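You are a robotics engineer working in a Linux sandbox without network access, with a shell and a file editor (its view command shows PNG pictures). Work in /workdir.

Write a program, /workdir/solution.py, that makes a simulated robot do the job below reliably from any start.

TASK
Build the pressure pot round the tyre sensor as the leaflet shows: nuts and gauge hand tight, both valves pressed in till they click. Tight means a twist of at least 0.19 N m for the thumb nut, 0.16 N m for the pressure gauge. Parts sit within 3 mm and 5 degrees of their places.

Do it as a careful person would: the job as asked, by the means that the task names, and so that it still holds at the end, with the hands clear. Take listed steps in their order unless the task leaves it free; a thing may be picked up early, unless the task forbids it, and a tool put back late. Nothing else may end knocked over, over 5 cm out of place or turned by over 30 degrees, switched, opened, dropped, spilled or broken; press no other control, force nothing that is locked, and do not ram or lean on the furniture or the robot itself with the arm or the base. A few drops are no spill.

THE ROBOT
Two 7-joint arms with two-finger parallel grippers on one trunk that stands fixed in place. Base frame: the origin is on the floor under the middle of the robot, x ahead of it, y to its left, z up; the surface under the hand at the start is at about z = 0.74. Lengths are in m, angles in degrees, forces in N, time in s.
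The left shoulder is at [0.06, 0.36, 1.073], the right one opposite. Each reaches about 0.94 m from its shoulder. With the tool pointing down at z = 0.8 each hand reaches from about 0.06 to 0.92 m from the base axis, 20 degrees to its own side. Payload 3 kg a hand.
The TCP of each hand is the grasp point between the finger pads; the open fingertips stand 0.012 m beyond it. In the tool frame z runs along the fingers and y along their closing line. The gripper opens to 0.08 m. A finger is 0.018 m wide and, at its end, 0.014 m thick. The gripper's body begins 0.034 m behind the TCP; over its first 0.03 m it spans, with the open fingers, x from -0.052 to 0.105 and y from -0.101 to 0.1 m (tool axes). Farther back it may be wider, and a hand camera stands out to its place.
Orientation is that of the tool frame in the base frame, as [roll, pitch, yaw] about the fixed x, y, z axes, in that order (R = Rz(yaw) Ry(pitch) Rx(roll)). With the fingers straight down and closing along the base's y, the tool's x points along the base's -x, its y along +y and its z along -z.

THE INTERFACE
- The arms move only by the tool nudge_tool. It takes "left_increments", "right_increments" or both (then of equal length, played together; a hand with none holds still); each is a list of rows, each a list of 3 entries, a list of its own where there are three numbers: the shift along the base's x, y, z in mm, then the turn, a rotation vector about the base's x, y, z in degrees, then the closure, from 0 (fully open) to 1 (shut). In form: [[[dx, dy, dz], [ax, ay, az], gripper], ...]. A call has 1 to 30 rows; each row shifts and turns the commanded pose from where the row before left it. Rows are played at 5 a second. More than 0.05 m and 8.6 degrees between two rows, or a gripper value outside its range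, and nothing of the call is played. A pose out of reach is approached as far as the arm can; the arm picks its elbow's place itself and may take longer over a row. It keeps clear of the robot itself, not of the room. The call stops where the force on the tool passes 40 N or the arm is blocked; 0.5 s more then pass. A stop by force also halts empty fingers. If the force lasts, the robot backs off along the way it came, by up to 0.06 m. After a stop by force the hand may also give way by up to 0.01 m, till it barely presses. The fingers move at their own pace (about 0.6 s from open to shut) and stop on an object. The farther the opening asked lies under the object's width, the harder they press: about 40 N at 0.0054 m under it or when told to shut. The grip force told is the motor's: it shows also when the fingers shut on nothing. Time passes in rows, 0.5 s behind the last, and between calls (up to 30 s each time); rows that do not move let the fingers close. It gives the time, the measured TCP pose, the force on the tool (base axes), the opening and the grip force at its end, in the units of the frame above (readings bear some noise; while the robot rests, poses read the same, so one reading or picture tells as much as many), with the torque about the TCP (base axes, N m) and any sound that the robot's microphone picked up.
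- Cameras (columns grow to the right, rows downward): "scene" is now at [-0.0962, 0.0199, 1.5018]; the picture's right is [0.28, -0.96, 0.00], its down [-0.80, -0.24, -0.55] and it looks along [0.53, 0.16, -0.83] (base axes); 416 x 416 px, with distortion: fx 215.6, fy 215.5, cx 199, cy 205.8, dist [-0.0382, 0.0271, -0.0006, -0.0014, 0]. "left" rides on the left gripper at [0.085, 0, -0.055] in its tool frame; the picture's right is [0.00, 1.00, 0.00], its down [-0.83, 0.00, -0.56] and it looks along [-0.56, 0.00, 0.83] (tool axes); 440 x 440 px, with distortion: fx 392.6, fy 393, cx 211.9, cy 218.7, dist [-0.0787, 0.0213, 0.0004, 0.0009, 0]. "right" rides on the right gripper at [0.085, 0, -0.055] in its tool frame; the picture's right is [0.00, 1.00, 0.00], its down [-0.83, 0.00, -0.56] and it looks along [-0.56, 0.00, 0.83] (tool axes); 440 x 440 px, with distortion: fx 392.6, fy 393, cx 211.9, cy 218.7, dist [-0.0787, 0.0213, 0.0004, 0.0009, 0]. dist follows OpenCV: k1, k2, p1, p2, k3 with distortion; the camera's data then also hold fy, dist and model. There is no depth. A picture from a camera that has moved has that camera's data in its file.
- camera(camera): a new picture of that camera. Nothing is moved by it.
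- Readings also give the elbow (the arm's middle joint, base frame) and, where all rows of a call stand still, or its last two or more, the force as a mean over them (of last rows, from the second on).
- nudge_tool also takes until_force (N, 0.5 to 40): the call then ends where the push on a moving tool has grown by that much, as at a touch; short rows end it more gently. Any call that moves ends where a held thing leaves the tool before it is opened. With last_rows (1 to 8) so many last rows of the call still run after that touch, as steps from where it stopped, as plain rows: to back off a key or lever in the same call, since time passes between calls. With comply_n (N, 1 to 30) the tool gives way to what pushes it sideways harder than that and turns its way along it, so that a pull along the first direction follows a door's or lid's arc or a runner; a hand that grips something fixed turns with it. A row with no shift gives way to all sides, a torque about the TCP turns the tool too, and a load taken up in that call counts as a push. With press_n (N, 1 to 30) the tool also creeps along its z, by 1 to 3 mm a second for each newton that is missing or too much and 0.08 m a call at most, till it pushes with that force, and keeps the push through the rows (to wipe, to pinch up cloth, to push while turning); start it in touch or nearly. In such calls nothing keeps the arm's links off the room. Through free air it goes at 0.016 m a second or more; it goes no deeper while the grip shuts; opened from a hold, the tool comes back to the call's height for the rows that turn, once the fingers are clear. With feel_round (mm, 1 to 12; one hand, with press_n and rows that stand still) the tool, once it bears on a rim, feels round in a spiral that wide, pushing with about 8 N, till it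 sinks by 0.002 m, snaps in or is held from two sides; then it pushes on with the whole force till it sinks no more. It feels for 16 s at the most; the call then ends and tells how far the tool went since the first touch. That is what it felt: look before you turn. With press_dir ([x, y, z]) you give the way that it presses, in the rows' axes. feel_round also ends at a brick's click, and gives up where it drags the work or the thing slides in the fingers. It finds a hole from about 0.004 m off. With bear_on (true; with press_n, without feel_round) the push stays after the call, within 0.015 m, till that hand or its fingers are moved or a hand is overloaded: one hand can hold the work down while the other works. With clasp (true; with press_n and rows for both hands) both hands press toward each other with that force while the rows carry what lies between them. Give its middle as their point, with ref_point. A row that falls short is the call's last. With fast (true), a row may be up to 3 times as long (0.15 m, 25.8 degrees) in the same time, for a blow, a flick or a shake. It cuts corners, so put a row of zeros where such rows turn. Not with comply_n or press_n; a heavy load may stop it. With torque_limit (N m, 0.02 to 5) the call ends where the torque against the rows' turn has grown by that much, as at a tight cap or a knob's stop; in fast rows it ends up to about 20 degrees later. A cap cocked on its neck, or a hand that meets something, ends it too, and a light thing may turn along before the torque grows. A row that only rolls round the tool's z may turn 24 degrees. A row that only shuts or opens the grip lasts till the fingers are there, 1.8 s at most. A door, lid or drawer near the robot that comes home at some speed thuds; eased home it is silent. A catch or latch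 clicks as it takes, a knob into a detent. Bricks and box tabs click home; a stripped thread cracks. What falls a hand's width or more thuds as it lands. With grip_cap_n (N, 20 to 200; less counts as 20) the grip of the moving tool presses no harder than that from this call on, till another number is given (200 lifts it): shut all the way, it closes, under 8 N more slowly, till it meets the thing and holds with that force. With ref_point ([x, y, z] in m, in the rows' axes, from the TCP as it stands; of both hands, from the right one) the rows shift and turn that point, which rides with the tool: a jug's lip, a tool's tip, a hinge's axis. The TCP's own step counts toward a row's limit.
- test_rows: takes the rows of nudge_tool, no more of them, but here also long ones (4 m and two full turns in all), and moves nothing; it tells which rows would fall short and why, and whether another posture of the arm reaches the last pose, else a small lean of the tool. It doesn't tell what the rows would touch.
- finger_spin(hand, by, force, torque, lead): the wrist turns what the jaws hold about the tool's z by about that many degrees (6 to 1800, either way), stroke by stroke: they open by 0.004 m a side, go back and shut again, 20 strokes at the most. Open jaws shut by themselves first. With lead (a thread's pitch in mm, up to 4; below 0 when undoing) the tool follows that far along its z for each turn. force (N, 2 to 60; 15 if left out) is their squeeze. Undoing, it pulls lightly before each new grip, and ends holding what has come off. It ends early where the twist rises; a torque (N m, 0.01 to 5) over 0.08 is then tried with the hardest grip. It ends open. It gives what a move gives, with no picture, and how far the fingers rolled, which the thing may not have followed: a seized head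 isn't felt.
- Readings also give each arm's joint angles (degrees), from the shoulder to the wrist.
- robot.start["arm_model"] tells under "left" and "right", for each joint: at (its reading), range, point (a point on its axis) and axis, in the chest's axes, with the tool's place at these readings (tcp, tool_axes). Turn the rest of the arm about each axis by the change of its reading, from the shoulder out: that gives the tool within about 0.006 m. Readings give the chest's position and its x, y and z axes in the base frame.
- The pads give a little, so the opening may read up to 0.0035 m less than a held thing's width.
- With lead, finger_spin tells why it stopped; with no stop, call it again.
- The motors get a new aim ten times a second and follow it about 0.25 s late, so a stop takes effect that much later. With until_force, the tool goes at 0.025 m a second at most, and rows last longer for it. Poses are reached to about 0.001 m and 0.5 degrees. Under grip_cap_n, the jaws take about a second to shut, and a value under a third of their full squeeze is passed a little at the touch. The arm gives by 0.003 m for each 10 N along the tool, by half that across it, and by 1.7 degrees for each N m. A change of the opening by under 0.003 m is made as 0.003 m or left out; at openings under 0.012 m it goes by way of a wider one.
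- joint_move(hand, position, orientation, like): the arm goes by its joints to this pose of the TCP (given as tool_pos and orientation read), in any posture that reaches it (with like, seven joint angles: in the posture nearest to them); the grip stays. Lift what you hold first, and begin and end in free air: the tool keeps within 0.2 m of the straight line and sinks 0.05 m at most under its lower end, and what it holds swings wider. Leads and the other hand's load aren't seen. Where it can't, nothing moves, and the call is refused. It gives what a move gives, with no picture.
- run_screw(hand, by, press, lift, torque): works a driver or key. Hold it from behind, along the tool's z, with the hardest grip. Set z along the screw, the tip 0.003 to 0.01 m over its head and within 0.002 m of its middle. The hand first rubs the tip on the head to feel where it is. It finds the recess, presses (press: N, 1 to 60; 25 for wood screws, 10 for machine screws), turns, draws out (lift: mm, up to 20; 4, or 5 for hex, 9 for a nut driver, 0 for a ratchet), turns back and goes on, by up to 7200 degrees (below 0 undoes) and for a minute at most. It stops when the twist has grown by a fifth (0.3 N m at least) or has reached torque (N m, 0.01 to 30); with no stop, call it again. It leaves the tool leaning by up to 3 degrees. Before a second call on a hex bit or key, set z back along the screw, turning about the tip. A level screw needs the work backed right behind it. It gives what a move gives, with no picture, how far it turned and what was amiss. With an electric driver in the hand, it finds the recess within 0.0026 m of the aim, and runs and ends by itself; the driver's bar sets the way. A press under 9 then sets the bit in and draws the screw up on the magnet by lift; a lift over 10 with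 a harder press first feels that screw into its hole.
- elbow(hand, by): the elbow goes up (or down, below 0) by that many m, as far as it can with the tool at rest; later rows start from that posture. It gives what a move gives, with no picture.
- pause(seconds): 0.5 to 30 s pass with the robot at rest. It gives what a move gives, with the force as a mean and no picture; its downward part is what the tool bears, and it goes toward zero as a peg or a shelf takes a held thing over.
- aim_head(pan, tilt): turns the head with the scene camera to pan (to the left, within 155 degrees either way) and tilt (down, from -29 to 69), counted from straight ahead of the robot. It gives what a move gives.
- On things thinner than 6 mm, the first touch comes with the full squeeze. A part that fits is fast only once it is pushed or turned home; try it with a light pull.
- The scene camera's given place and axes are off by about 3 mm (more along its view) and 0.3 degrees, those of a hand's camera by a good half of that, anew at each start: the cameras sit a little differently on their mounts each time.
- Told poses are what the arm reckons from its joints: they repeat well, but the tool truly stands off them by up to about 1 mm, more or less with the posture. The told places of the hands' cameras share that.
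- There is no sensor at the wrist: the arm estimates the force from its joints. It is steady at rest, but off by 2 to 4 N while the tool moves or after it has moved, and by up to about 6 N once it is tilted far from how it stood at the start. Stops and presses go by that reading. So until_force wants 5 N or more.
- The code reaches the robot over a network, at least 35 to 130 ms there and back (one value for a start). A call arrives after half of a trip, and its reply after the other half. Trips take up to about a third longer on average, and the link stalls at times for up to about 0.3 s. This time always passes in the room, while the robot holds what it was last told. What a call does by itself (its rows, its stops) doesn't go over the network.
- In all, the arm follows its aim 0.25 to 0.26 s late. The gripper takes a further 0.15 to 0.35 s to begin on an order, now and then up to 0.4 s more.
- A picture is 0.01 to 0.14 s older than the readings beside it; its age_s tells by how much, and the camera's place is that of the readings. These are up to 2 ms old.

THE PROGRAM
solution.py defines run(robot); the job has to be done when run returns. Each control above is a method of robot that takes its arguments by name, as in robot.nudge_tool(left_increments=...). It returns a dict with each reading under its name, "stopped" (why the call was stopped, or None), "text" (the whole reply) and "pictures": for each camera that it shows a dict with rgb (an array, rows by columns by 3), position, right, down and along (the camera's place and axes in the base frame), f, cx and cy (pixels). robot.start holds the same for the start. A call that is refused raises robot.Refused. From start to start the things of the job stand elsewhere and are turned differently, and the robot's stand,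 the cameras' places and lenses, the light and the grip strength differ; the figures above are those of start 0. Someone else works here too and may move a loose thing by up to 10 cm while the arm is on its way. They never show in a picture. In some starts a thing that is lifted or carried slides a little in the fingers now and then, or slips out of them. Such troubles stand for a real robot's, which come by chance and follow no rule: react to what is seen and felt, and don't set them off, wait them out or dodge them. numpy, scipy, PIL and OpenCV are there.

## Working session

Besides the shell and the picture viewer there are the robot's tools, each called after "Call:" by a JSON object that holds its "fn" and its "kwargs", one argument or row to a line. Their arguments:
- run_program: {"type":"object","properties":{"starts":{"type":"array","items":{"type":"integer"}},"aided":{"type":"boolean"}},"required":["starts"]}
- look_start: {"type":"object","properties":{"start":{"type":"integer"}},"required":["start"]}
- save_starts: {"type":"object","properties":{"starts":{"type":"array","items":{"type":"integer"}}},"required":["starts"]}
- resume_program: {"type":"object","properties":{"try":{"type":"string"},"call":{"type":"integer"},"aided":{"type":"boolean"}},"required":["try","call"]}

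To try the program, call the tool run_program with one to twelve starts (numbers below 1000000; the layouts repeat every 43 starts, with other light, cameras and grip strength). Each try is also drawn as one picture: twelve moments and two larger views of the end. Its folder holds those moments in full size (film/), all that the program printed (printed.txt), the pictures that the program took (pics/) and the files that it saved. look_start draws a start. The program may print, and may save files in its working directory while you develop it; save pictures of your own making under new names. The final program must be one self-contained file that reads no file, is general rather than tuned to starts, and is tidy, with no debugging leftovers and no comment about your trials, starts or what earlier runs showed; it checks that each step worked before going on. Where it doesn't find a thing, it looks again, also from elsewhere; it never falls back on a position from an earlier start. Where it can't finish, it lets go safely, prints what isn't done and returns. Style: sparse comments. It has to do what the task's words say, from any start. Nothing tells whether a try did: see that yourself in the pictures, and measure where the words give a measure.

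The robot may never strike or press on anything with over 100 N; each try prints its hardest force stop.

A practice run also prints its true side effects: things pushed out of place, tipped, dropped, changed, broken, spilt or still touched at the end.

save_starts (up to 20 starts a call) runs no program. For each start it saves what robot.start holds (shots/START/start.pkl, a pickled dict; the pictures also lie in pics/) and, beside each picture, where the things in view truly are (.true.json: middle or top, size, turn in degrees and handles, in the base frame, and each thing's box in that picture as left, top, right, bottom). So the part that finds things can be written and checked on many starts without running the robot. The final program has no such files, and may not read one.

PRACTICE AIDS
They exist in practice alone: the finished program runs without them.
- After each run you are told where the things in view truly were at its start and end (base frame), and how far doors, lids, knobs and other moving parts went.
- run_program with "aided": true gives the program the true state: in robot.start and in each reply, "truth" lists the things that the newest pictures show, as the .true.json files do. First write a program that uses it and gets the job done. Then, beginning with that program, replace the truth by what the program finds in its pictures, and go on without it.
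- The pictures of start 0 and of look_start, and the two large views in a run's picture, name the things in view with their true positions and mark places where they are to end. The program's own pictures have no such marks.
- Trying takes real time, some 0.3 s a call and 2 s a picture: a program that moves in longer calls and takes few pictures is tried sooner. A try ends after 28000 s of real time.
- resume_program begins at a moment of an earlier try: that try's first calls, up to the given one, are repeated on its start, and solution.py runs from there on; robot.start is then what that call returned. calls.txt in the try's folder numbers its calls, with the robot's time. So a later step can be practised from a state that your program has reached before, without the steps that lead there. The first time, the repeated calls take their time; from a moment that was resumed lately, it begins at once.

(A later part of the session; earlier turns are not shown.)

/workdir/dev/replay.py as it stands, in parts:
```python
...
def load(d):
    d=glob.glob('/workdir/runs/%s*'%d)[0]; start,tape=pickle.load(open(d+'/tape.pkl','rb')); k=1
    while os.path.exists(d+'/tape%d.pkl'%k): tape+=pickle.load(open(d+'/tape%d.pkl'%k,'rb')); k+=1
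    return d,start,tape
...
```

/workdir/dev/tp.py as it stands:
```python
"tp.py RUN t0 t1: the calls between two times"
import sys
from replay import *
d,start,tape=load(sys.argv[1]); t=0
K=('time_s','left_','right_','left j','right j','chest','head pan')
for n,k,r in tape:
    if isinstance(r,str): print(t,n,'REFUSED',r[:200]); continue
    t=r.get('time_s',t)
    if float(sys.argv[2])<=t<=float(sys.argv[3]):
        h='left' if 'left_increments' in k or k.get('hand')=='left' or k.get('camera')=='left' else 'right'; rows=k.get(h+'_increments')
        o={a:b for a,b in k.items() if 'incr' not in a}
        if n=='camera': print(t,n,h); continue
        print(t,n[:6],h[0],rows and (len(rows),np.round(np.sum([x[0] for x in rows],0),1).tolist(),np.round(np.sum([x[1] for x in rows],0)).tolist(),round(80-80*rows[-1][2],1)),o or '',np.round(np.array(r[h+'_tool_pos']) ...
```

```bash
cd /workdir; grep -n -i "spin\|heard\|STEP\|pull\|roll\|inspect\|TROUBLE\|strip\|try" runs/034_start87/printed.txt | tail -100 | cut -c1-330; ls runs/034_start87
```

```text
130: 576 inspect 0.58 [-0.2, 0.1, 0.9, -0.1, -0.4, -0.0]
131: 576 STEP 8 washer
145: 623 inspect 0.68 [-1.2, 0.1, 0.6, 2.0, -1.0, 0.0]
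146: 623 STEP 9 washer
159: 669 inspect 0.72 [0.6, 1.2, -0.5, -2.0, -1.3, 0.0]
160: 669 STEP 10 nut
170: 716 roll [0.1, 0.5, 6.2] [1.9, -1.3, 3.6] 24.8
171: 717 roll [-0.2, 0.4, 5.7] [1.1, -3.2, 4.4] 24.8
172: 719 roll [-0.4, 1.1, 5.4] [-1.1, -4.2, 6.4] 24.8
173: 720 roll [0.2, 1.2, 5.3] [-0.3, -0.9, 3.9] 24.8
174: 722 pull True 5.3 5.3 [1.6, 0.0, 1.3]
175: 787 spin 3.7 [0.2, -0.2, 16.5] [0.9, -1.0, 0.5] fingers rolled: 920.0 | strokes: 6
176: 852 spin 1.2 [0.3, 0.8, 16.5] [0.9, 0.3, -0.3] fingers rolled: 900.0 | strokes: 6
177: 878 spin 0.8 [0.6, 0.6, 16.5] [0.4, -0.5, 0.3] fingers rolled: 124.0 | strokes: 3 | stopped: the twist at the wrist rose to the torque asked for
178: 882 STEP 11 nut
188: 927 roll [0.6, 0.4, 6.7] [0.0, -2.9, 4.9] 25.1
189: 928 roll [0.9, 0.6, 6.1] [0.9, -2.9, 6.0] 25.1
190: 930 roll [1.1, 0.2, 5.8] [-1.2, -1.6, 3.8] 25.1
191: 931 roll [1.1, -0.0, 5.6] [-0.3, -1.7, 5.9] 25.1
192: 933 pull True 5.6 5.6 [0.5, -0.8, 1.4]
193: 996 spin 3.8 [1.0, 0.1, 15.6] [1.6, 0.2, 0.6] fingers rolled: 940.0 | strokes: 6
194:1059 spin 1.6 [1.0, -0.9, 15.6] [0.5, -0.6, 1.1] fingers rolled: 890.0 | strokes: 6
195:1109 spin 1.3 [1.2, -0.9, 15.6] [0.8, 1.4, -0.1] fingers rolled: 353.0 | strokes: 5 | stopped: the twist at the wrist rose to the torque asked for
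196:1114 STEP 12 nut
205:1145 roll [0.4, -0.0, 5.9] [0.5, -1.4, 3.8] 24.8
206:1146 roll [0.3, -0.3, 5.8] [1.7, 0.7, 4.6] 24.8
207:1148 roll [0.2, 0.0, 5.9] [-0.4, -1.1, 4.9] 24.8
208:1149 roll [0.2, 0.2, 5.6] [-0.5, 0.1, 4.8] 24.5
209:1151 pull True 5.6 5.6 [0.6, 0.0, 0.9]
210:1215 spin 3.2 [0.7, 0.0, 15.5] [1.0, 0.0, 1.3] fingers rolled: 940.0 | strokes: 6
211:1280 spin 0.8 [0.9, -0.1, 15.5] [-0.3, 0.1, 0.2] fingers rolled: 900.0 | strokes: 6
212:1305 spin 0.9 [-0.3, -0.2, 15.5] [0.1, 0.2, 0.9] fingers rolled: 101.0 | strokes: 3 | stopped: the twist at the wrist rose to the torque asked for
214:1316 inspect 0.61 [1.1, 0.1, -0.7, -1.4, -1.0, 0.0]
216:1368 spin 1.1 [0.0, 0.2, 17.2] [0.7, 0.8, 0.7] fingers rolled: 154.0 | strokes: 6 | stopped: the twist at the wrist rose to the torque asked for
218:1379 inspect 0.65 [0.1, -1.7, -0.4, -1.6, -2.2, -0.0]
220:1401 spin 0.8 [0.1, -0.5, 17.6] [-0.5, 0.2, 0.6] fingers rolled: 22.0 | strokes: 2 | stopped: the twist at the wrist rose to the torque asked for
222:1415 inspect 0.54 [1.3, 0.2, -0.7, -1.1, -2.1, 0.0]
224:1477 spin 2.0 [-1.8, -2.2, 17.3] [-0.5, -0.8, -0.3] fingers rolled: 344.0 | strokes: 6 | stopped: the twist at the wrist rose to the torque asked for
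226:1485 inspect 0.53 [-0.2, 0.1, -1.4, 3.2, -0.4, 0.0]
228:1509 spin 0.8 [-0.7, -0.5, 17.2] [2.0, -0.9, -0.1] fingers rolled: 38.0 | strokes: 2 | stopped: the twist at the wrist rose to the torque asked for
230:1518 inspect 0.57 [0.5, 0.2, -1.2, -1.0, 1.2, -0.0]
232:1566 spin 1.6 [-1.7, -1.0, 16.1] [-0.5, -0.1, 0.3] fingers rolled: 283.0 | strokes: 5 | stopped: the twist at the wrist rose to the torque asked for
234:1576 inspect 0.56 [0.1, -0.7, -2.0, -0.1, -2.3, -0.0]
236:1622 spin 0.9 [-1.1, -1.1, 17.4] [-0.1, 0.2, -0.9] fingers rolled: 222.0 | strokes: 5 | stopped: the twist at the wrist rose to the torque asked for
238:1631 inspect 0.55 [0.3, -0.7, -0.9, 0.1, -2.5, 0.0]
240:1685 spin -0.2 [-2.2, -1.5, 17.1] [-1.1, 0.2, -0.8] fingers rolled: 181.0 | strokes: 6 | stopped: the twist at the wrist rose to the torque asked for
242:1690 TROUBLE tighten < fit_screwed < see_through
245:1700 inspect 0.56 [-0.5, -0.5, -0.8, 1.4, 0.5, 0.0]
247:1724 spin -0.0 [-0.5, -1.4, 17.3] [0.3, -1.0, -0.8] fingers rolled: 41.0 | strokes: 2 | stopped: the twist at the wrist rose to the torque asked for
249:1733 inspect 0.54 [-0.2, -0.0, -0.1, 2.9, -0.5, 0.0]
251:1755 spin 0.5 [-1.2, 0.6, 16.7] [1.3, -0.1, -0.7] fingers rolled: 45.0 | strokes: 2 | stopped: the twist at the wrist rose to the torque asked for
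253:1763 inspect 0.53 [0.1, -0.4, -0.2, 1.6, -1.9, -0.0]
255:1833 spin 3.4 [-0.5, -0.2, 16.9] [1.1, -0.3, 0.3] fingers rolled: 400.0 | strokes: 8 | stopped: the twist at the wrist rose to the torque asked for
258:1843 inspect 0.6 [0.5, -1.0, -2.8, -0.9, -2.7, 0.0]
260:1871 spin 0.6 [-0.8, -0.8, 17.1] [0.1, -0.2, -0.2] fingers rolled: 128.0 | strokes: 3 | stopped: the twist at the wrist rose to the torque asked for
262:1876 TROUBLE tighten < fit_screwed < see_through
265:1885 inspect 0.59 [0.5, -1.2, 0.7, -0.7, -2.7, -0.0]
267:1908 spin 0.3 [-0.7, -0.2, 17.3] [0.0, -0.4, 0.1] fingers rolled: 38.0 | strokes: 2 | stopped: the twist at the wrist rose to the torque asked for
269:1916 inspect 0.54 [-0.3, 0.0, 0.1, 2.8, -0.0, 0.0]
271:1939 spin 0.7 [-0.3, 0.2, 16.6] [0.2, 0.0, 0.0] fingers rolled: 47.0 | strokes: 2 | stopped: the twist at the wrist rose to the torque asked for
273:1948 inspect 0.53 [-0.4, 0.3, 0.3, 3.4, 0.4, 0.0]
275:1983 spin 1.3 [-0.8, -1.3, 17.2] [0.2, 0.7, 0.5] fingers rolled: 185.0 | strokes: 4 | stopped: the twist at the wrist rose to the torque asked for
277:1992 inspect 0.54 [-0.5, 0.4, -0.2, 3.2, 1.3, -0.0]
279:2014 spin 1.0 [-0.4, -1.3, 16.5] [1.4, -0.8, -2.1] fingers rolled: 48.0 | strokes: 2 | stopped: the twist at the wrist rose to the torque asked for
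281:2019 TROUBLE tighten < fit_screwed < see_through
284:2028 inspect 0.56 [0.1, -0.5, 0.1, 1.5, -2.0, -0.0]
286:2054 spin 0.9 [-0.5, -1.2, 16.6] [0.9, -1.0, -0.9] fingers rolled: 109.0 | strokes: 3 | stopped: the twist at the wrist rose to the torque asked for
288:2063 inspect 0.58 [0.3, -0.8, -0.4, 0.9, -2.6, 0.0]
290:2110 spin 1.3 [-0.8, -1.1, 17.5] [0.0, -0.6, -0.4] fingers rolled: 201.0 | strokes: 5 | stopped: the twist at the wrist rose to the torque asked for
292:2118 inspect 0.58 [0.1, -0.2, -0.5, 2.3, -1.4, 0.0]
294:2144 spin 1.3 [-0.7, -2.0, 17.1] [-0.6, -0.9, -0.6] fingers rolled: 98.0 | strokes: 3 | stopped: the twist at the wrist rose to the torque asked for
296:2148 TROUBLE tighten < fit_screwed < see_through
299:2166 inspect 0.55 [-1.0, -0.4, -1.2, 1.4, 2.2, -0.0]
301:2192 spin 1.2 [-0.8, 0.3, 16.6] [-0.2, -0.5, 0.2] fingers rolled: 39.0 | strokes: 2 | stopped: the twist at the wrist rose to the torque asked for
303:2201 inspect 0.53 [-0.5, 0.1, -0.2, 3.2, 1.3, -0.0]
305:2223 spin 1.1 [-0.7, -0.9, 16.8] [0.4, 1.0, 1.0] fingers rolled: 48.0 | strokes: 2 | stopped: the twist at the wrist rose to the torque asked for
307:2231 inspect 0.54 [-0.5, 0.3, -0.1, 3.3, 1.3, 0.0]
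309:2254 spin 1.5 [-0.9, -0.4, 17.5] [2.1, -0.1, 0.8] fingers rolled: 39.0 | strokes: 2 | stopped: the twist at the wrist rose to the torque asked for
311:2263 inspect 0.56 [-0.4, -0.3, 0.0, 0.9, -0.1, 0.0]
313:2308 spin 1.0 [-2.1, -0.9, 16.7] [-0.3, -0.7, 0.4] fingers rolled: 196.0 | strokes: 5 | stopped: the twist at the wrist rose to the torque asked for
315:2317 inspect 0.55 [-0.2, -0.1, -0.7, 1.5, -0.4, -0.0]
317:2338 spin -0.2 [-1.4, -0.1, 17.1] [-0.7, 0.7, -0.6] fingers rolled: 38.0 | strokes: 2 | stopped: the twist at the wrist rose to the torque asked for
318:2343 STEP 13 gauge
327:2378 roll [0.1, 0.1, 4.6] [0.0, -1.4, 5.6] 48.4
328:2379 roll [-0.0, -0.2, 4.5] [3.1, 0.4, 3.0] 48.4
329:2381 roll [-0.1, -0.4, 4.4] [2.6, -0.4, 3.5] 48.4
330:2382 roll [-0.4, -0.0, 3.9] [2.6, -1.0, 3.3] 48.4
331:2384 pull True 3.9 3.9 [2.2, -0.3, 1.3]
332:2458 spin 3.1 [-0.2, 0.4, 34.2] [0.6, -0.4, 0.8] fingers rolled: 804.0 | strokes: 7 | stopped: the twist at the wrist rose to the torque asked for
334:2467 inspect 0.67 [-0.1, -0.2, -2.0, -0.5, 0.4, 0.0]
336:2488 spin 1.0 [0.1, 0.0, 35.0] [0.1, -0.5, 0.9] fingers rolled: 1.0 | strokes: 2 | stopped: the twist at the wrist rose to the torque asked for
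338:2520 try gauge 0.2 fingers rolled: 1.0 | strokes: 2 | stopped: the twist at the wrist rose to the torque asked for
339:2534 try gauge 0.3 fingers rolled: 1.0 | strokes: 2 | stopped: the twist at the wrist rose to the torque asked for
340:2548 try gauge 0.38 fingers rolled: 1.0 | strokes: 2 | stopped: the twist at the wrist rose to the torque asked for
341:2563 try gauge 0.46 fingers rolled: 17.0 | strokes: 2 | stopped: the twist at the wrist rose to the torque asked for
342:2579 try gauge 0.55 fingers rolled: 19.0 | strokes: 2 | stopped: the twist at the wrist rose to the torque asked for
343:2598 try gauge 0.7 fingers rolled: 120.0 | strokes: 2
346:2636 try nut 0.2 fingers rolled: 42.0 | strokes: 2 | stopped: the twist at the wrist rose to the torque asked for
347:2648 try nut 0.3 fingers rolled: 1.0 | strokes: 2 | stopped: the twist at the wrist rose to the torque asked for
348:2666 try nut 0.38 fingers rolled: 120.0 | strokes: 2
00_101.jpg
00_80.jpg
00_81.jpg
00_lean.jpg
01_179.jpg
01_181.jpg
01_193.jpg
01_lean.jpg
02_256.jpg
02_258.jpg
02_in.jpg
03_324.jpg
03_325.jpg
03_333.jpg
03_in.jpg
04_371.jpg
04_373.jpg
04_381.jpg
04_in.jpg
05_431.jpg
05_432.jpg
05_438.jpg
05_in.jpg
06_495.jpg
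06_497.jpg
06_498.jpg
06_in.jpg
07_558.jpg
07_559.jpg
07_in.jpg
08_607.jpg
08_608.jpg
08_in.jpg
09_650.jpg
09_651.jpg
09_in.jpg
10_706.jpg
10_708.jpg
11_920.jpg
11_921.jpg
12_1137.jpg
12_1139.jpg
12_in.jpg
13_2372.jpg
13_2373.jpg
13_in.jpg
calls.txt
film
film.png
k00_step.pkl
k01_step.pkl
k02_step.pkl
k03_step.pkl
k04_step.pkl
k05_step.pkl
k06_step.pkl
k07_step.pkl
k08_step.pkl
k09_step.pkl
k10_step.pkl
k11_step.pkl
k12_step.pkl
k13_step.pkl
pics
printed.txt
solution.py
tape.pkl
tape1.pkl
tape2.pkl
```

```bash
cd /workdir/dev; python3 tp.py 034_start87 705 885 | cut -c1-260; echo; python3 tp.py 034_start87 2600 2680 | cut -c1-260; cat x_strip.py
```

```text
706.8 nudge_ r (11, [191.6, 71.8, 85.9], [0.0, 2.0, 30.0], 0.0)  [708.7, 64.7, 883.7] F [-0.3, -0.3, 0.3] Tz 0.11 w 25.1 36.2 
706.8 camera right
708.2 nudge_ r (1, [-0.8, 0.1, -7.9], [-0.0, -1.0, 0.0], 0.0)  [707.6, 65.2, 876.3] F [0.0, -0.9, 1.2] Tz 0.09 w 25.1 35.6 
708.2 camera right
709.8 nudge_ r (1, [0.5, 0.5, -0.3], [-0.0, -0.0, -0.0], 0.0)  [708.7, 66.1, 876.0] F [0.2, -0.7, 1.4] Tz 0.02 w 25.1 36.7 
710.6 nudge_ r (1, [-0.3, -0.1, -0.1], [0.0, 0.0, 0.0], 0.0)  [708.6, 66.2, 876.0] F [0.1, -0.9, 1.5] Tz 0.04 w 25.1 36.1 
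711.4 nudge_ r (1, [-0.2, -0.2, -0.1], [0.0, 0.0, 0.0], 0.0)  [707.7, 65.9, 874.9] F [0.8, -0.5, 2.1] Tz 0.01 w 25.1 36.4 
712.2 nudge_ r (1, [0.4, 0.0, 0.7], [0.0, 0.0, 0.0], 0.0)  [707.7, 65.7, 876.1] F [1.0, 0.7, 0.9] Tz 0.01 w 25.1 36.2 
715.1 nudge_ r (11, [0.0, 0.0, -15.2], [-0.0, -0.0, 0.0], 0.0) {'until_force': 7} [708.2, 65.2, 865.6] F [-0.4, -0.4, 2.4] Tz 0.03 w 25.1 35.9 stopped in row 11 (right hand): the force on the tool changed by as much as was asked; the commanded pose now lies on
716.5 nudge_ r (3, [0.0, 0.0, 0.0], [2.0, -1.0, -63.0], 0.0) {'press_n': 5} [708.2, 65.5, 865.1] F [1.9, -1.3, 3.6] Tz 0.16 w 24.8 35.9 
717.9 nudge_ r (3, [0.0, 0.0, 0.0], [2.0, -1.0, -63.0], 0.0) {'press_n': 5} [708.3, 65.8, 864.6] F [1.1, -3.2, 4.4] Tz -0.12 w 24.8 36.3 
719.2 nudge_ r (3, [0.0, 0.0, 0.0], [1.0, -2.0, -63.0], 0.0) {'press_n': 5} [708.7, 65.5, 864.3] F [-1.1, -4.2, 6.4] Tz 0.1 w 24.8 35.9 
720.6 nudge_ r (3, [0.0, 0.0, 0.0], [1.0, -2.0, -63.0], 0.0) {'press_n': 5} [708.5, 65.4, 864.2] F [-0.3, -0.9, 3.9] Tz -0.12 w 24.8 36.3 
722.1 nudge_ r (5, [0.0, 0.0, 6.0], [0.0, -0.0, 0.0], 0.0) {'until_force': 6} [708.5, 65.4, 864.2] F [1.6, 0.0, 1.3] Tz -0.09 w 24.8 35.8 stopped in row 4 (right hand): the force on the tool changed by as much as was asked; the commanded pose now lies on the r
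722.9 nudge_ r (1, [0.0, 0.0, 0.0], [0.0, 0.0, 0.0], 0.0) {'press_n': 2} [708.5, 65.4, 864.2] F [1.2, 0.1, 1.1] Tz -0.11 w 24.8 36.4 
787.4 finger r None {'hand': 'right', 'by': 1800, 'lead': 1.0, 'torque': 0.28} [708.3, 66.0, 862.6] F [0.9, -1.0, 0.5] Tz -0.22 w 38.7 0.0 fingers rolled: 920.0 | strokes: 6
852.0 finger r None {'hand': 'right', 'by': 1800, 'lead': 1.0, 'torque': 0.28} [708.5, 65.0, 860.1] F [0.9, 0.3, -0.3] Tz -0.07 w 37.8 0.1 fingers rolled: 900.0 | strokes: 6
878.3 finger r None {'hand': 'right', 'by': 1800, 'lead': 1.0, 'torque': 0.28} [708.2, 65.1, 859.7] F [0.4, -0.5, 0.3] Tz 0.01 w 37.8 0.1 fingers rolled: 124.0 | strokes: 3 | stopped: the twist at the wrist rose to the torque asked for
879.3 nudge_ r (1, [0.0, 0.0, 0.0], [0.0, 0.0, 0.0], 41.8)  [708.2, 65.1, 859.7] F [0.5, -0.5, 0.3] Tz 0.02 w 41.8 0.0 
880.5 nudge_ r (3, [-0.3, 0.4, 14.0], [-0.0, -0.0, 0.0], 41.8)  [708.2, 65.1, 873.3] F [1.0, -0.3, -0.1] Tz -0.21 w 41.8 0.2 
881.5 nudge_ r (2, [-0.7, 0.8, 31.0], [-0.0, -0.0, 0.0], 41.8)  [707.0, 66.0, 904.3] F [0.1, -0.2, 0.6] Tz 0.0 w 41.8 0.1 
882.9 nudge_ r (1, [0.0, 0.0, 0.0], [0.0, 0.0, 0.0], 80.0) {'grip_cap_n': 200} [706.9, 66.0, 904.5] F [-0.4, -0.3, 1.2] Tz 0.0 w 79.7 0.1 

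2600.5 nudge_ l (3, [-0.1, 0.1, 14.0], [0.0, -0.0, 0.0], 80.0)  [644.7, 69.4, 903.6] F [-0.2, 0.0, -0.7] Tz -0.15 w 80.0 0.1 
2601.5 nudge_ l (2, [-0.2, 0.1, 31.0], [0.0, -0.0, 0.0], 80.0)  [644.7, 69.7, 935.0] F [-0.5, -0.3, -1.3] Tz -0.02 w 80.0 0.0 
2602.3 nudge_ l (1, [0.0, 0.0, 0.0], [0.0, 0.0, 0.0], 80.0) {'grip_cap_n': 200} [644.6, 69.7, 934.8] F [-0.4, -0.3, -1.1] Tz -0.02 w 80.0 0.0 
2604.8 nudge_ l (7, [-37.3, -0.5, -1.3], [-11.0, -34.0, 37.0], 80.0)  [608.4, 68.5, 933.7] F [0.3, -1.0, -1.3] Tz 0.08 w 80.0 0.1 
2604.8 camera left
2606.8 nudge_ l (5, [107.4, 0.0, -10.5], [-0.0, 39.0, -0.0], 80.0)  [714.8, 68.5, 922.3] F [0.7, 0.7, -0.1] Tz 0.06 w 80.0 0.1 
2606.8 camera left
2612.4 nudge_ l (22, [-354.6, 370.9, 156.7], [8.0, -5.0, 180.0], 80.0)  [360.7, 441.0, 1078.8] F [0.4, -0.7, -0.6] Tz -0.01 w 80.0 0.1 
2617.1 nudge_ r (19, [346.8, 506.3, -197.3], [-0.0, 0.0, -3.0], 80.0)  [706.0, 66.4, 883.8] F [0.6, -0.6, 1.3] Tz -0.05 w 77.8 0.0 
2617.1 camera right
2618.6 nudge_ r (1, [0.0, 0.0, 0.0], [0.0, 0.0, 0.0], 39.2)  [706.9, 66.7, 883.8] F [-0.3, -1.3, 0.6] Tz -0.11 w 38.7 0.1 
2620.4 nudge_ r (6, [0.3, -0.0, -22.1], [-0.0, -0.0, 0.0], 39.2) {'until_force': 9} [707.2, 66.2, 861.2] F [0.6, -0.2, 1.7] Tz -0.06 w 38.7 0.1 
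2621.2 nudge_ r (1, [-0.0, 0.1, -0.4], [0.0, 0.0, -0.0], 39.2)  [707.2, 66.2, 861.1] F [0.6, -0.2, 1.8] Tz -0.07 w 38.7 0.0 
2636.4 finger r None {'hand': 'right', 'by': 120, 'lead': 1.0, 'torque': 0.2} [706.2, 64.5, 861.4] F [-0.8, -1.3, 0.3] Tz -0.14 w 37.8 0.1 fingers rolled: 42.0 | strokes: 2 | stopped: the twist at the wrist rose to the torque asked for
2648.9 finger r None {'hand': 'right', 'by': 120, 'lead': 1.0, 'torque': 0.3} [706.1, 64.5, 861.4] F [0.5, -0.3, -0.1] Tz -0.21 w 37.8 0.0 fingers rolled: 1.0 | strokes: 2 | stopped: the twist at the wrist rose to the torque asked for
2666.0 finger r None {'hand': 'right', 'by': 120, 'lead': 1.0, 'torque': 0.38} [706.1, 64.9, 861.5] F [-0.2, -0.7, 0.3] Tz -0.12 w 37.2 0.2 fingers rolled: 120.0 | strokes: 2
2668.0 nudge_ r (1, [0.0, 0.0, 0.0], [0.0, 0.0, 0.0], 80.0)  [706.2, 64.6, 861.5] F [1.9, -3.0, 1.0] Tz -0.1 w 80.0 0.2 
2669.0 nudge_ r (2, [0.0, 0.0, 14.0], [-0.0, -0.0, 0.0], 80.0)  [705.4, 64.8, 875.5] F [0.9, -0.7, -0.6] Tz -0.18 w 80.0 0.1 
2670.0 nudge_ r (2, [0.0, 0.0, 31.0], [-0.0, -0.0, 0.0], 80.0)  [705.6, 65.2, 906.4] F [1.1, 0.8, -0.7] Tz -0.13 w 80.0 0.1 
2670.8 nudge_ r (1, [0.0, 0.0, 0.0], [0.0, 0.0, 0.0], 80.0) {'grip_cap_n': 200} [705.6, 65.2, 906.4] F [1.2, 1.1, -0.1] Tz -0.14 w 80.0 0.0 
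2673.1 nudge_ r (5, [-40.7, -30.1, 26.9], [29.0, 17.0, -1.0], 80.0)  [665.5, 34.7, 934.1] F [0.3, -1.2, 0.7] Tz -0.16 w 80.0 0.1 
2673.1 camera right
2675.6 nudge_ r (7, [-78.8, 67.9, -10.5], [-29.0, -28.0, 28.0], 80.0)  [586.3, 102.9, 923.6] F [1.1, -0.7, -0.3] Tz -0.27 w 80.0 0.1 
2675.6 camera right
2680.0 nudge_ r (16, [-226.3, -542.9, 156.4], [1.0, 5.0, 30.0], 80.0)  [360.1, -439.8, 1079.4] F [1.4, 0.5, 0.5] Tz -0.05 w 80.0 0.0 
def epilogue(j):
    for thing in (j.world.all('gauge')[0],j.world.all('nut')[0]):
        plan=min((j.plan_take(arm,thing,thing.T,HOLDS[thing.kind][0]) for arm in j.arms),key=lambda p:p.cost); arm,tool=plan.arm,pose(R=plan.spin)@plan.hold.tool
        j.travel(arm,ahead(thing.T@tool,-22)); j.sight_base([arm.picture()]); arm.grip(plan.hold.gape); arm.guarded(thing.T@tool,9); arm.trim(thing.T@tool,.5,2)
        for t in (.2,.3,.38,.46,.55,.7):
            r=j.link.call('finger_spin',hand=arm.name,by=120,lead=1.0,torque=t); log('try',thing.kind,t,news(r))
            if r.get('heard') or not r['stopped']: break
        arm.aim=arm.tool; j.release(arm,80); j.check_base()
```

```bash
cd /workdir; sed -n 1,125p runs/034_start88/printed.txt | cut -c1-200
```

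```text
  45 measure base 0.83 0.82 [594.4, 177.4, 751.0, 0.1, 0.1, 1.9]
  45 STEP 0 safety valve
  55 measure safety valve 0.86 0.69 [482.3, -155.1, 756.5, 82.1, -17.1, -3.5]
  61 confirm 0.93 1.4 0.77
  68 fetched right 4.4 open 18.2 [7.0, 0.0, 32.7, -0.0, -111.0, -0.0]
  76 jump [16.0, 10.0, 22.0, 121.0, 83.0, 59.0, 54.0] [16.0, 10.0, 22.0, 121.0, 84.0, 59.0, 54.0] [-0.3, 0.4, -0.2, 0.2, 0.2, 0.1] 
  78 grip 0.79 [-1.2, -0.2, -2.4, -0.2, 0.5, -0.6] 18.2
  78 base 0.85 [-0.8, -0.7, -0.5, -0.1, -0.0, -0.1]
  79 grip 0.81 [0.0, 0.0, -0.0, -0.2, -0.1, -0.6] 18.2
  79 base 0.85 [0.2, -0.5, -0.3, -0.1, -0.0, -0.1]
  85 lower True [-0.1, -0.1, 10.4] [0.2, 3.0, 0.2]
 102 feel the right tool went since the first touch: [-0.0003, 0.0014, -0.0069]
 102 grip 0.8 [2.1, 0.1, -0.9, -0.1, -2.7, -0.3] 18.2
 102 depth 4.6
 105 short [-3.8, 2.1, -2.6, 0.4, -0.0, -0.1] None
 117 jump [30.0, 14.0, 22.0, 103.0, -6.0, 64.0, -156.0] [32.0, 14.0, 20.0, 103.0, -5.0, 64.0, -156.0] [0.1, 0.0, 0.2, 0.1, 0.2, -0.2] 
 119 base 0.73 [0.4, 0.4, -0.6, -0.0, -0.1, 0.0]
 119 lean 0.67 [0.1, 1.6, 0.0] [0.2, -0.1, 5.2, -0.9, -2.7, 0.0]
 127 touch [0.9, 1.8, 7.5] [-0.8, 0.7, 1.2]
 133 heard snap
 133 push 3 17.6 6 [0.4, 0.1, 2.3] [0.4, -1.1, 15.7]
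 136 STEP 1 filler valve
 157 measure filler valve 0.42 0.16 [457.4, -149.7, 761.8, -64.0, -12.5, -2.3]
 162 short [3.6, 0.3, -1.6, -0.1, -0.2, 0.2] None
 168 measure filler valve 0.89 0.65 [431.9, -141.9, 757.0, 17.8, 87.9, -2.3]
 168 restage inf 9.2 [431.9, -141.9, 757.0, 10.1, 89.3, -10.2]
 206 confirm 0.9 2.1 0.64
filler valve: the filler valve slipped out of the fingers
 218 TROUBLE play < follow < travel < set_down < fetch
 232 base 0.62 [1.1, 1.0, 1.7, 0.2, -0.1, 0.1]
 240 elbow 29.4 [7.0, 34.0, 18.0, 110.0, 4.0, 69.0, 23.0] [15.0, 33.0, 10.0, 110.0, 9.0, 69.0, 19.0] [0.2, -0.2, 0.4, -0.1, 0.3, 0.0]
 242 measure filler valve 0.87 0.64 [440.5, -116.2, 758.6, -4.6, 90.5, 1.6]
 242 restage inf 8.4 [440.5, -116.2, 758.6, -3.1, 90.6, 3.1]
 279 confirm 0.89 1.2 0.63
 309 measure filler valve 0.88 0.71 [455.4, -85.6, 759.6, -50.1, 75.6, -6.8]
 318 confirm 0.89 0.0 0.73
 326 fetched right 7.2 open 16.5 [7.0, 0.0, 26.2, -0.0, -111.0, -0.0]
 328 elbow 26.3 [17.0, 31.0, 17.0, 118.0, -9.0, 53.0, -170.0] [23.0, 30.0, 11.0, 119.0, -5.0, 52.0, -172.0] [1.3, 1.5, -0.7, 0.3, -0.4, -0.1]
 334 jump [54.0, 33.0, 14.0, 88.0, -84.0, 75.0, -62.0] [54.0, 33.0, 15.0, 88.0, -84.0, 75.0, -63.0] [-0.3, 0.5, 0.2, 0.2, 0.1, 0.3] 
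 337 grip 0.66 [0.0, -0.0, -1.6, -0.0, 0.9, -0.1] 16.5
 337 base 0.79 [-1.5, -1.1, -1.1, -0.0, 0.2, -0.3]
 338 grip 0.67 [0.2, -0.0, -0.2, 0.0, 0.1, 0.1] 16.5
 338 base 0.81 [0.1, -0.1, 0.2, 0.0, 0.1, 0.1]
 343 lower True [-0.8, -0.1, 10.3] [-1.2, 0.9, -1.1]
 348 feel the right tool went since the first touch: [-0.0004, -0.0003, -0.0043] | stopped in row 1 (right hand): it sank and bears again, or is held from two sides; the commanded pose is now the meas
 348 grip 0.67 [0.2, 0.0, -0.2, 0.0, 0.5, 0.1] 16.5
 348 depth 6.5
 356 base 0.81 [0.2, -0.1, -0.3, 0.0, -0.1, 0.1]
 356 lean 0.8 [0.9, -1.2, 0.0] [-0.1, 0.0, 5.6, -1.1, -1.3, -0.0]
 362 touch [1.3, -0.8, 6.3] [1.0, 1.1, -0.2]
 368 heard snap
 368 push 3 16.6 6 [0.7, -0.5, 1.4] [1.8, 2.3, 11.9]
 371 STEP 2 sensor
 381 measure sensor 0.76 0.75 [464.5, 342.9, 750.7, -0.1, -0.1, -118.5]
 384 confirm 0.73 0.0 0.77
 393 fetched left 5.2 open 65.9 [7.5, 0.0, 19.0, 180.0, -0.0, 0.0]
 402 grip 0.46 [-0.1, -0.2, 0.3, -0.1, 0.3, 0.2] 65.9
 402 base 0.59 [1.3, 0.4, 0.7, -0.0, -0.0, 0.1]
 404 grip 0.42 [-0.1, -0.1, 0.1, -0.1, -0.4, 0.1] 65.9
 404 base 0.62 [0.1, 0.1, -0.2, 0.0, 0.0, 0.0]
 410 lower True [0.6, 0.3, 5.7] [0.4, -1.7, 0.0]
 414 feel the left tool went since the first touch: [-0.0025, -0.0004, -0.0048] | stopped in row 1 (left hand): it sank and bears again, or is held from two sides; the commanded pose is now the measur
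 415 lower False [-1.5, 0.2, 0.5] [-0.5, -1.2, 0.1]
 424 jump [0.0, -6.0, 35.0, 129.0, -34.0, 64.0, -68.0] [-1.0, -6.0, 36.0, 129.0, -34.0, 64.0, -67.0] [0.2, 0.1, -0.1, -0.1, -0.1, 0.1] 
 429 base 0.64 [0.2, 0.6, 0.4, 0.0, -0.2, 0.0]
 429 inspect 0.68 [0.4, 0.2, 0.6, 0.4, -0.3, 0.2]
 429 STEP 3 seal
 432 elbow 25.0 [-6.0, 25.0, 25.0, 116.0, -12.0, 46.0, -154.0] [7.0, 23.0, 11.0, 116.0, -4.0, 46.0, -159.0] [-0.0, -0.4, -0.0, -0.2, 0.1, -0.1]
 451 measure seal 0.87 0.7 [520.6, 504.8, 759.1, 0.1, -0.3, 0.0]
 454 confirm 0.61 1.5 0.82
 464 fetched left 3.9 open 5.9 [0.0, 52.4, 13.5, 0.0, 180.0, 0.0]
 467 grip 0.76 [1.4, 0.6, -0.3, 0.5, -0.7, 0.6] 5.9
 467 base 0.72 [-0.2, -0.0, 0.5, 0.0, -0.0, 0.0]
 468 grip 0.8 [0.1, 0.0, -0.1, 0.0, 0.2, 0.1] 5.9
 468 base 0.7 [-0.1, -0.1, -0.2, 0.1, -0.0, 0.0]
 475 lower False [-0.2, -0.5, 13.5] [-0.3, 0.2, -0.5]
 475 grip 0.75 [0.0, 0.0, 0.0, -0.0, -0.1, 0.0] 5.9
 475 base 0.74 [-0.0, -0.3, -0.2, -0.0, 0.0, -0.1]
 480 lower True [0.0, 0.4, 10.0] [0.4, -0.8, 0.2]
 491 base 0.69 [-0.4, -0.3, -0.4, 0.0, 0.1, -0.0]
 491 inspect 0.65 [0.3, 0.3, 0.3, 0.8, -0.1, 0.0]
 491 STEP 4 tube
 497 measure tube 0.71 0.53 [688.7, 358.9, 751.4, 0.1, -0.2, -0.0]
 502 confirm 0.41 0.0 0.61
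 512 fetched left 1.7 open 5.5 [0.0, 51.4, 54.0, 0.0, 180.0, 0.0]
 518 grip 0.6 [0.7, 0.4, -0.1, -0.1, 0.3, 0.3] 5.5
 518 base 0.69 [0.7, 0.7, 0.4, -0.0, -0.1, -0.0]
 520 grip 0.58 [0.0, 0.0, 0.0, -0.0, -0.0, 0.0] 5.5
 520 base 0.68 [0.2, -0.4, 0.1, -0.0, -0.1, 0.0]
 529 lower False [0.4, -0.1, 8.0] [1.0, -0.9, -2.2]
 529 grip 0.62 [-0.1, -0.0, 0.1, -0.2, 0.0, -0.0] 5.5
 529 base 0.6 [-0.7, -0.1, 0.0, 0.0, 0.0, 0.2]
 534 lower True [0.3, 0.0, 0.2] [0.8, -0.3, -0.7]
 542 base 0.74 [0.3, 0.5, -0.6, -0.0, 0.0, -0.1]
 542 inspect 0.52 [-1.2, -0.2, 0.5, -0.2, 0.2, 0.0]
 542 STEP 5 seal
 549 measure seal 0.87 0.77 [670.0, 509.4, 758.7, -0.1, -0.0, -0.0]
 557 confirm 0.65 0.0 0.8
 567 fetched left 0.2 open 7.4 [0.0, 52.4, 13.5, 0.0, 180.0, 0.0]
 576 grip 0.78 [1.0, 0.5, -0.2, 0.4, 0.2, 0.4] 7.4
 576 base 0.61 [0.2, -0.4, 0.6, 0.0, -0.0, 0.1]
 577 grip 0.79 [0.1, 0.0, -0.2, 0.0, 0.1, 0.1] 7.4
 577 base 0.62 [-0.1, 0.1, 0.3, 0.0, -0.0, -0.0]
 580 lower False [-0.3, 0.1, 4.5] [-0.1, 0.2, 0.1]
 580 grip 0.72 [-0.2, -0.0, 0.2, -0.0, -0.1, -0.1] 7.4
 580 base 0.64 [-0.0, -0.2, -0.3, 0.0, 0.0, 0.1]
 582 lower False [-0.3, 0.2, 0.1] [-1.1, -0.2, 5.4]
 591 base 0.73 [0.0, 0.2, -0.0, -0.1, -0.0, -0.1]
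 591 inspect 0.72 [-2.8, 0.5, 0.2, -0.1, -0.1, -0.0]
 591 STEP 6 lid
 604 measure lid 0.97 0.76 [679.8, -11.3, 758.3, 0.0, -0.3, 1.7]
 611 confirm 0.56 0.0 0.7
 620 fetched right 1.5 open 30.2 [0.0, 0.0, 24.0, 68.9, -166.3, -0.0]
 622 elbow 47.2 [14.0, 50.0, 20.0, 86.0, -21.0, 48.0, -126.0] [24.0, 48.0, 7.0, 86.0, -7.0, 46.0, -133.0] [0.3, 1.1, 0.8, -0.2, 0.1, -0.5]
 627 grip 0.62 [-0.5, 0.0, -1.4, -0.0, -0.5, -3.0] 30.2
 629 grip 0.62 [-0.0, 0.0, 0.0, -0.0, 0.0, -0.0] 30.2
 635 lower False [-0.3, -0.0, 0.0] [1.0, 1.7, -0.5]
 646 base 0.69 [-0.5, -0.7, -0.2, 0.1, 0.2, -0.2]
 646 inspect 0.79 [0.2, -0.2, -0.1, -0.2, 0.1, 0.0]
 646 STEP 7 washer
 659 measure washer 0.8 0.69 [566.2, -28.8, 758.5, -0.4, -0.1, 0.0]
 662 confirm 0.13 2.5 0.45
the washer has been moved
 668 measure washer 0.79 0.68 [566.1, -28.6, 758.2, -0.7, -0.1, 0.0]
 670 confirm 0.16 1.5 0.45
```

```bash
cd /workdir; ls shots/3 shots/3/pics; python3 - <<'E'
import json,glob
d=json.load(open(glob.glob('shots/3/pics/*scene*.true.json')[0]))
print(type(d))
for t in (d if isinstance(d,list) else d.get('things',d)): print(t)
E
cat dev/lay.py; sed -n 125,176p runs/034_start88/printed.txt | cut -c1-200
```

```text
shots/3:
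pics
start.pkl

shots/3/pics:
000_left.json
000_left.png
000_left.true.json
000_right.json
000_right.png
000_right.true.json
000_scene.json
000_scene.png
000_scene.true.json
<class 'dict'>
{'name': 'pot base', 'centre': [0.615, 0.188, 0.804], 'size': [0.16, 0.175, 0.106], 'yaw': 85.0, 'tilt': 0, 'foot_top_z': [0.751, 0.857], 'box': [162, 190, 201, 224]}
{'name': 'sealed tyre sensor', 'centre': [0.493, 0.359, 0.764], 'size': [0.067, 0.067, 0.025], 'yaw': -77.0, 'tilt': 0, 'foot_top_z': [0.751, 0.776], 'box': [135, 216, 150, 230]}
{'name': 'rubber seal', 'centre': [0.7, 0.507, 0.761], 'size': [0.113, 0.113, 0.005], 'yaw': -90.0, 'tilt': 0, 'foot_top_z': [0.759, 0.764], 'box': [118, 185, 140, 199]}
{'name': 'pot tube', 'centre': [0.694, 0.362, 0.778], 'size': [0.109, 0.109, 0.055], 'yaw': -90.0, 'tilt': 0, 'foot_top_z': [0.751, 0.806], 'box': [142, 182, 163, 203]}
{'name': 'rubber seal', 'centre': [0.55, 0.508, 0.761], 'size': [0.113, 0.113, 0.005], 'yaw': -90.0, 'tilt': 0, 'foot_top_z': [0.759, 0.764], 'box': [107, 203, 129, 220]}
{'name': 'pot lid', 'centre': [0.699, -0.013, 0.773], 'size': [0.13, 0.13, 0.028], 'yaw': -90.0, 'tilt': 0, 'foot_top_z': [0.759, 0.787], 'box': [208, 191, 234, 209]}
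{'name': 'thick washer', 'centre': [0.576, 0.028, 0.76], 'size': [0.018, 0.018, 0.003], 'yaw': -90.0, 'tilt': 0, 'foot_top_z': [0.759, 0.762]}
{'name': 'thick washer', 'centre': [0.576, -0.027, 0.76], 'size': [0.018, 0.018, 0.003], 'yaw': -90.0, 'tilt': 0, 'foot_top_z': [0.759, 0.762]}
{'name': 'thick washer', 'centre': [0.576, -0.082, 0.76], 'size': [0.018, 0.018, 0.003], 'yaw': -90.0, 'tilt': 0, 'foot_top_z': [0.759, 0.762]}
{'name': 'thumb nut', 'centre': [0.434, 0.058, 0.752], 'size': [0.026, 0.026, 0.015], 'yaw': 90.0, 'tilt': 90, 'foot_top_z': [0.735, 0.769], 'box': [200, 238, 206, 243]}
{'name': 'thumb nut', 'centre': [0.746, 0.098, 0.758], 'size': [0.026, 0.026, 0.015], 'yaw': 137.0, 'tilt': 0, 'foot_top_z': [0.751, 0.766]}
{'name': 'thumb nut', 'centre': [0.594, -0.191, 0.758], 'size': [0.026, 0.026, 0.015], 'yaw': -89.0, 'tilt': 0, 'foot_top_z': [0.751, 0.766], 'box': [253, 216, 259, 221]}
{'name': 'pressure gauge', 'centre': [0.705, -0.153, 0.776], 'size': [0.05, 0.05, 0.04], 'yaw': -90.0, 'tilt': 0, 'foot_top_z': [0.756, 0.796], 'box': [243, 194, 254, 203]}
{'name': 'filler valve', 'centre': [0.455, -0.162, 0.76], 'size': [0.018, 0.018, 0.048], 'yaw': -10.0, 'tilt': 90, 'foot_top_z': [0.749, 0.77], 'box': [246, 239, 257, 244]}
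{'name': 'safety valve', 'centre': [0.572, -0.292, 0.749], 'size': [0.02, 0.02, 0.038], 'yaw': 157.0, 'tilt': 84, 'foot_top_z': [0.733, 0.764], 'box': [273, 224, 282, 229]}
{'name': 'beige parts board', 'centre': [0.613, 0.178, 0.753], 'size': [0.8, 0.33, 0.026], 'yaw': -90.0, 'tilt': 0, 'foot_top_z': [0.74, 0.766], 'box': [97, 184, 264, 246]}
import json,numpy as np,pickle,glob,collections
def things(s):
    out=[]
    for c in ('scene','left','right'):
        for x in json.load(open(f'/workdir/shots/{s}/pics/000_{c}.true.json'))['things']:
            if not any(y['name']==x['name'] and y['centre']==x['centre'] for y in out): out.append(x)
    return out
if __name__=='__main__':
    D=collections.defaultdict(list)
    for s in range(43):
        t=things(s)
        b=[x for x in t if x['name']=='beige parts board']
        if not b: print(s,'no board',[x['name'] for x in t]); continue
        b=b[0]
        a=np.radians(b['yaw']+90); R=np.array([[np.cos(a),-np.sin(a)],[np.sin(a),np.cos(a)]])
        if s>34: print(s,b['centre'],b['yaw'])
        for x in t:
            p=R.T@(np.array(x['centre'][:2])-b['centre'][:2])
            D[x['name']].append((s,round(p[0]*1000),round(p[1]*1000),round(x['centre'][2]*1000),round(x['yaw']-b['yaw']),x['tilt'],x['centre'][:2]))
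    for k,v in D.items():
        print(k,len(v))
        if k in('thumb nut','filler valve','safety valve','sealed tyre sensor'):
            print('  ',' '.join(f"{a[0]}:({a[1]},{a[2]},{a[3]};{a[4]},{a[5]})" for a in v))
        else:
            A=np.array([a[1:6] for a in v]); print('  ',A.min(0),A.max(0), A[:6].tolist())
        A=np.array([a[6] for a in v]); print('   world',A.min(0),A.max(0))
 670 confirm 0.16 1.5 0.45
the washer has been moved
 678 measure washer 0.79 0.71 [566.4, -28.5, 758.7, 1.1, -0.2, -0.0]
 680 confirm 0.14 1.2 0.51
 689 fetched left 2.2 open 16.7 [0.0, 0.0, 7.5, 0.0, 180.0, 0.0]
 694 grip 0.64 [-0.4, 0.2, 0.4, 2.0, 0.2, -0.0] 16.1
 694 base 0.59 [0.5, 0.3, 0.7, -0.0, 0.1, -0.2]
 696 grip 0.6 [-0.3, 0.0, 0.2, -0.1, -0.2, -0.0] 16.1
 696 base 0.62 [-0.4, -0.2, 0.2, -0.0, 0.1, 0.2]
 702 lower False [-0.0, 0.6, 4.7] [-1.6, 0.5, 0.3]
 711 base 0.67 [-0.1, -0.2, 0.2, -0.0, 0.1, 0.1]
 711 inspect 0.63 [-0.4, 0.2, 0.2, 1.2, -1.3, 0.0]
 711 STEP 8 washer
 717 elbow 36.4 [3.0, -46.0, -16.0, 157.0, -12.0, 69.0, -4.0] [-4.0, -45.0, -10.0, 157.0, -8.0, 68.0, -8.0] [-0.1, -0.1, 0.2, -0.1, 0.1, 0.1]
 725 measure washer 0.86 0.73 [563.6, 25.6, 757.1, 0.1, -0.5, -0.0]
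 727 confirm 0.7 1.5 0.67
 737 fetched right 3.8 open 16.0 [0.0, 0.0, 7.5, 0.0, 180.0, 0.0]
 741 grip 0.75 [-0.7, 0.2, -1.1, 0.7, -1.1, -0.0] 16.0
 741 base 0.71 [-0.4, -0.2, -1.7, -0.0, -0.1, 0.2]
 742 grip 0.74 [-0.2, 0.0, 0.1, -0.2, -0.0, -0.0] 16.0
 742 base 0.72 [-0.1, 0.1, 0.1, -0.0, -0.0, -0.1]
 748 lower True [-0.0, -0.6, 15.5] [-0.5, 1.6, -1.1]
 753 feel the right tool went since the first touch: [0.0002, 0.0008, 0.0002] | stopped in row 1 (right hand): it sank and bears again, or is held from two sides; the commanded pose is now the measure
 754 lower False [2.2, 0.2, 6.5] [0.1, -0.2, 0.6]
 763 base 0.71 [-0.3, 0.2, -0.2, 0.1, 0.1, -0.4]
 763 inspect 0.63 [0.2, 0.5, -0.6, -0.3, 0.3, -0.0]
 763 STEP 9 washer
 769 measure washer 0.85 0.63 [566.7, -84.6, 756.5, 0.4, -0.6, 0.0]
 774 confirm 0.19 2.0 0.59
 785 fetched right 4.3 open 16.1 [0.0, 0.0, 12.6, 0.0, 180.0, 0.0]
washer: the washer slipped out of the fingers
 788 TROUBLE play < follow < travel < bring < fit_on_rods
 804 base 0.66 [0.5, 0.8, 1.0, -0.0, -0.0, 0.4]
 811 measure washer 0.76 0.66 [507.2, 67.4, 750.5, 0.9, -0.5, 0.0]
 811 restage inf inf [507.2, 67.4, 751.0, 0.9, -0.5, 0.0]
washer: there is no way to grip the washer
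 811 TROUBLE fetch < bring < fit_on_rods < see_through
 818 base 0.68 [0.9, 0.6, -0.1, 0.1, -0.1, -0.0]
 824 measure washer 0.78 0.84 [508.0, 67.6, 750.3, -0.0, -0.2, 0.0]
 828 confirm 0.28 0.4 0.53
 838 fetched left 8.0 open 16.0 [0.0, 0.0, 12.6, 0.0, 180.0, 0.0]
 841 grip 0.55 [-1.6, 0.0, -0.2, 0.8, 2.0, -0.0] 16.0
 841 base 0.72 [-0.1, -0.8, 0.7, 0.1, 0.0, -0.4]
 842 grip 0.55 [-0.5, -0.2, 0.6, -1.1, -1.4, 0.0] 16.0
 842 base 0.73 [-0.2, 0.5, -0.2, 0.1, -0.0, 0.1]
 849 lower False [0.6, -0.7, 2.0] [1.2, -0.8, -0.3]
 857 base 0.61 [-0.0, -0.4, -0.2, -0.1, 0.0, 0.0]
 857 inspect 0.62 [-0.1, 0.2, -0.0, 1.1, -0.9, -0.0]
 857 STEP 10 nut
 869 measure nut 0.83 0.53 [730.6, 98.2, 751.0, -0.6, -0.2, 0.0]
 880 short [-1.1, 3.7, 0.3, 0.3, 0.2, -0.3] None
 881 confirm 0.88 0.8 0.6
```

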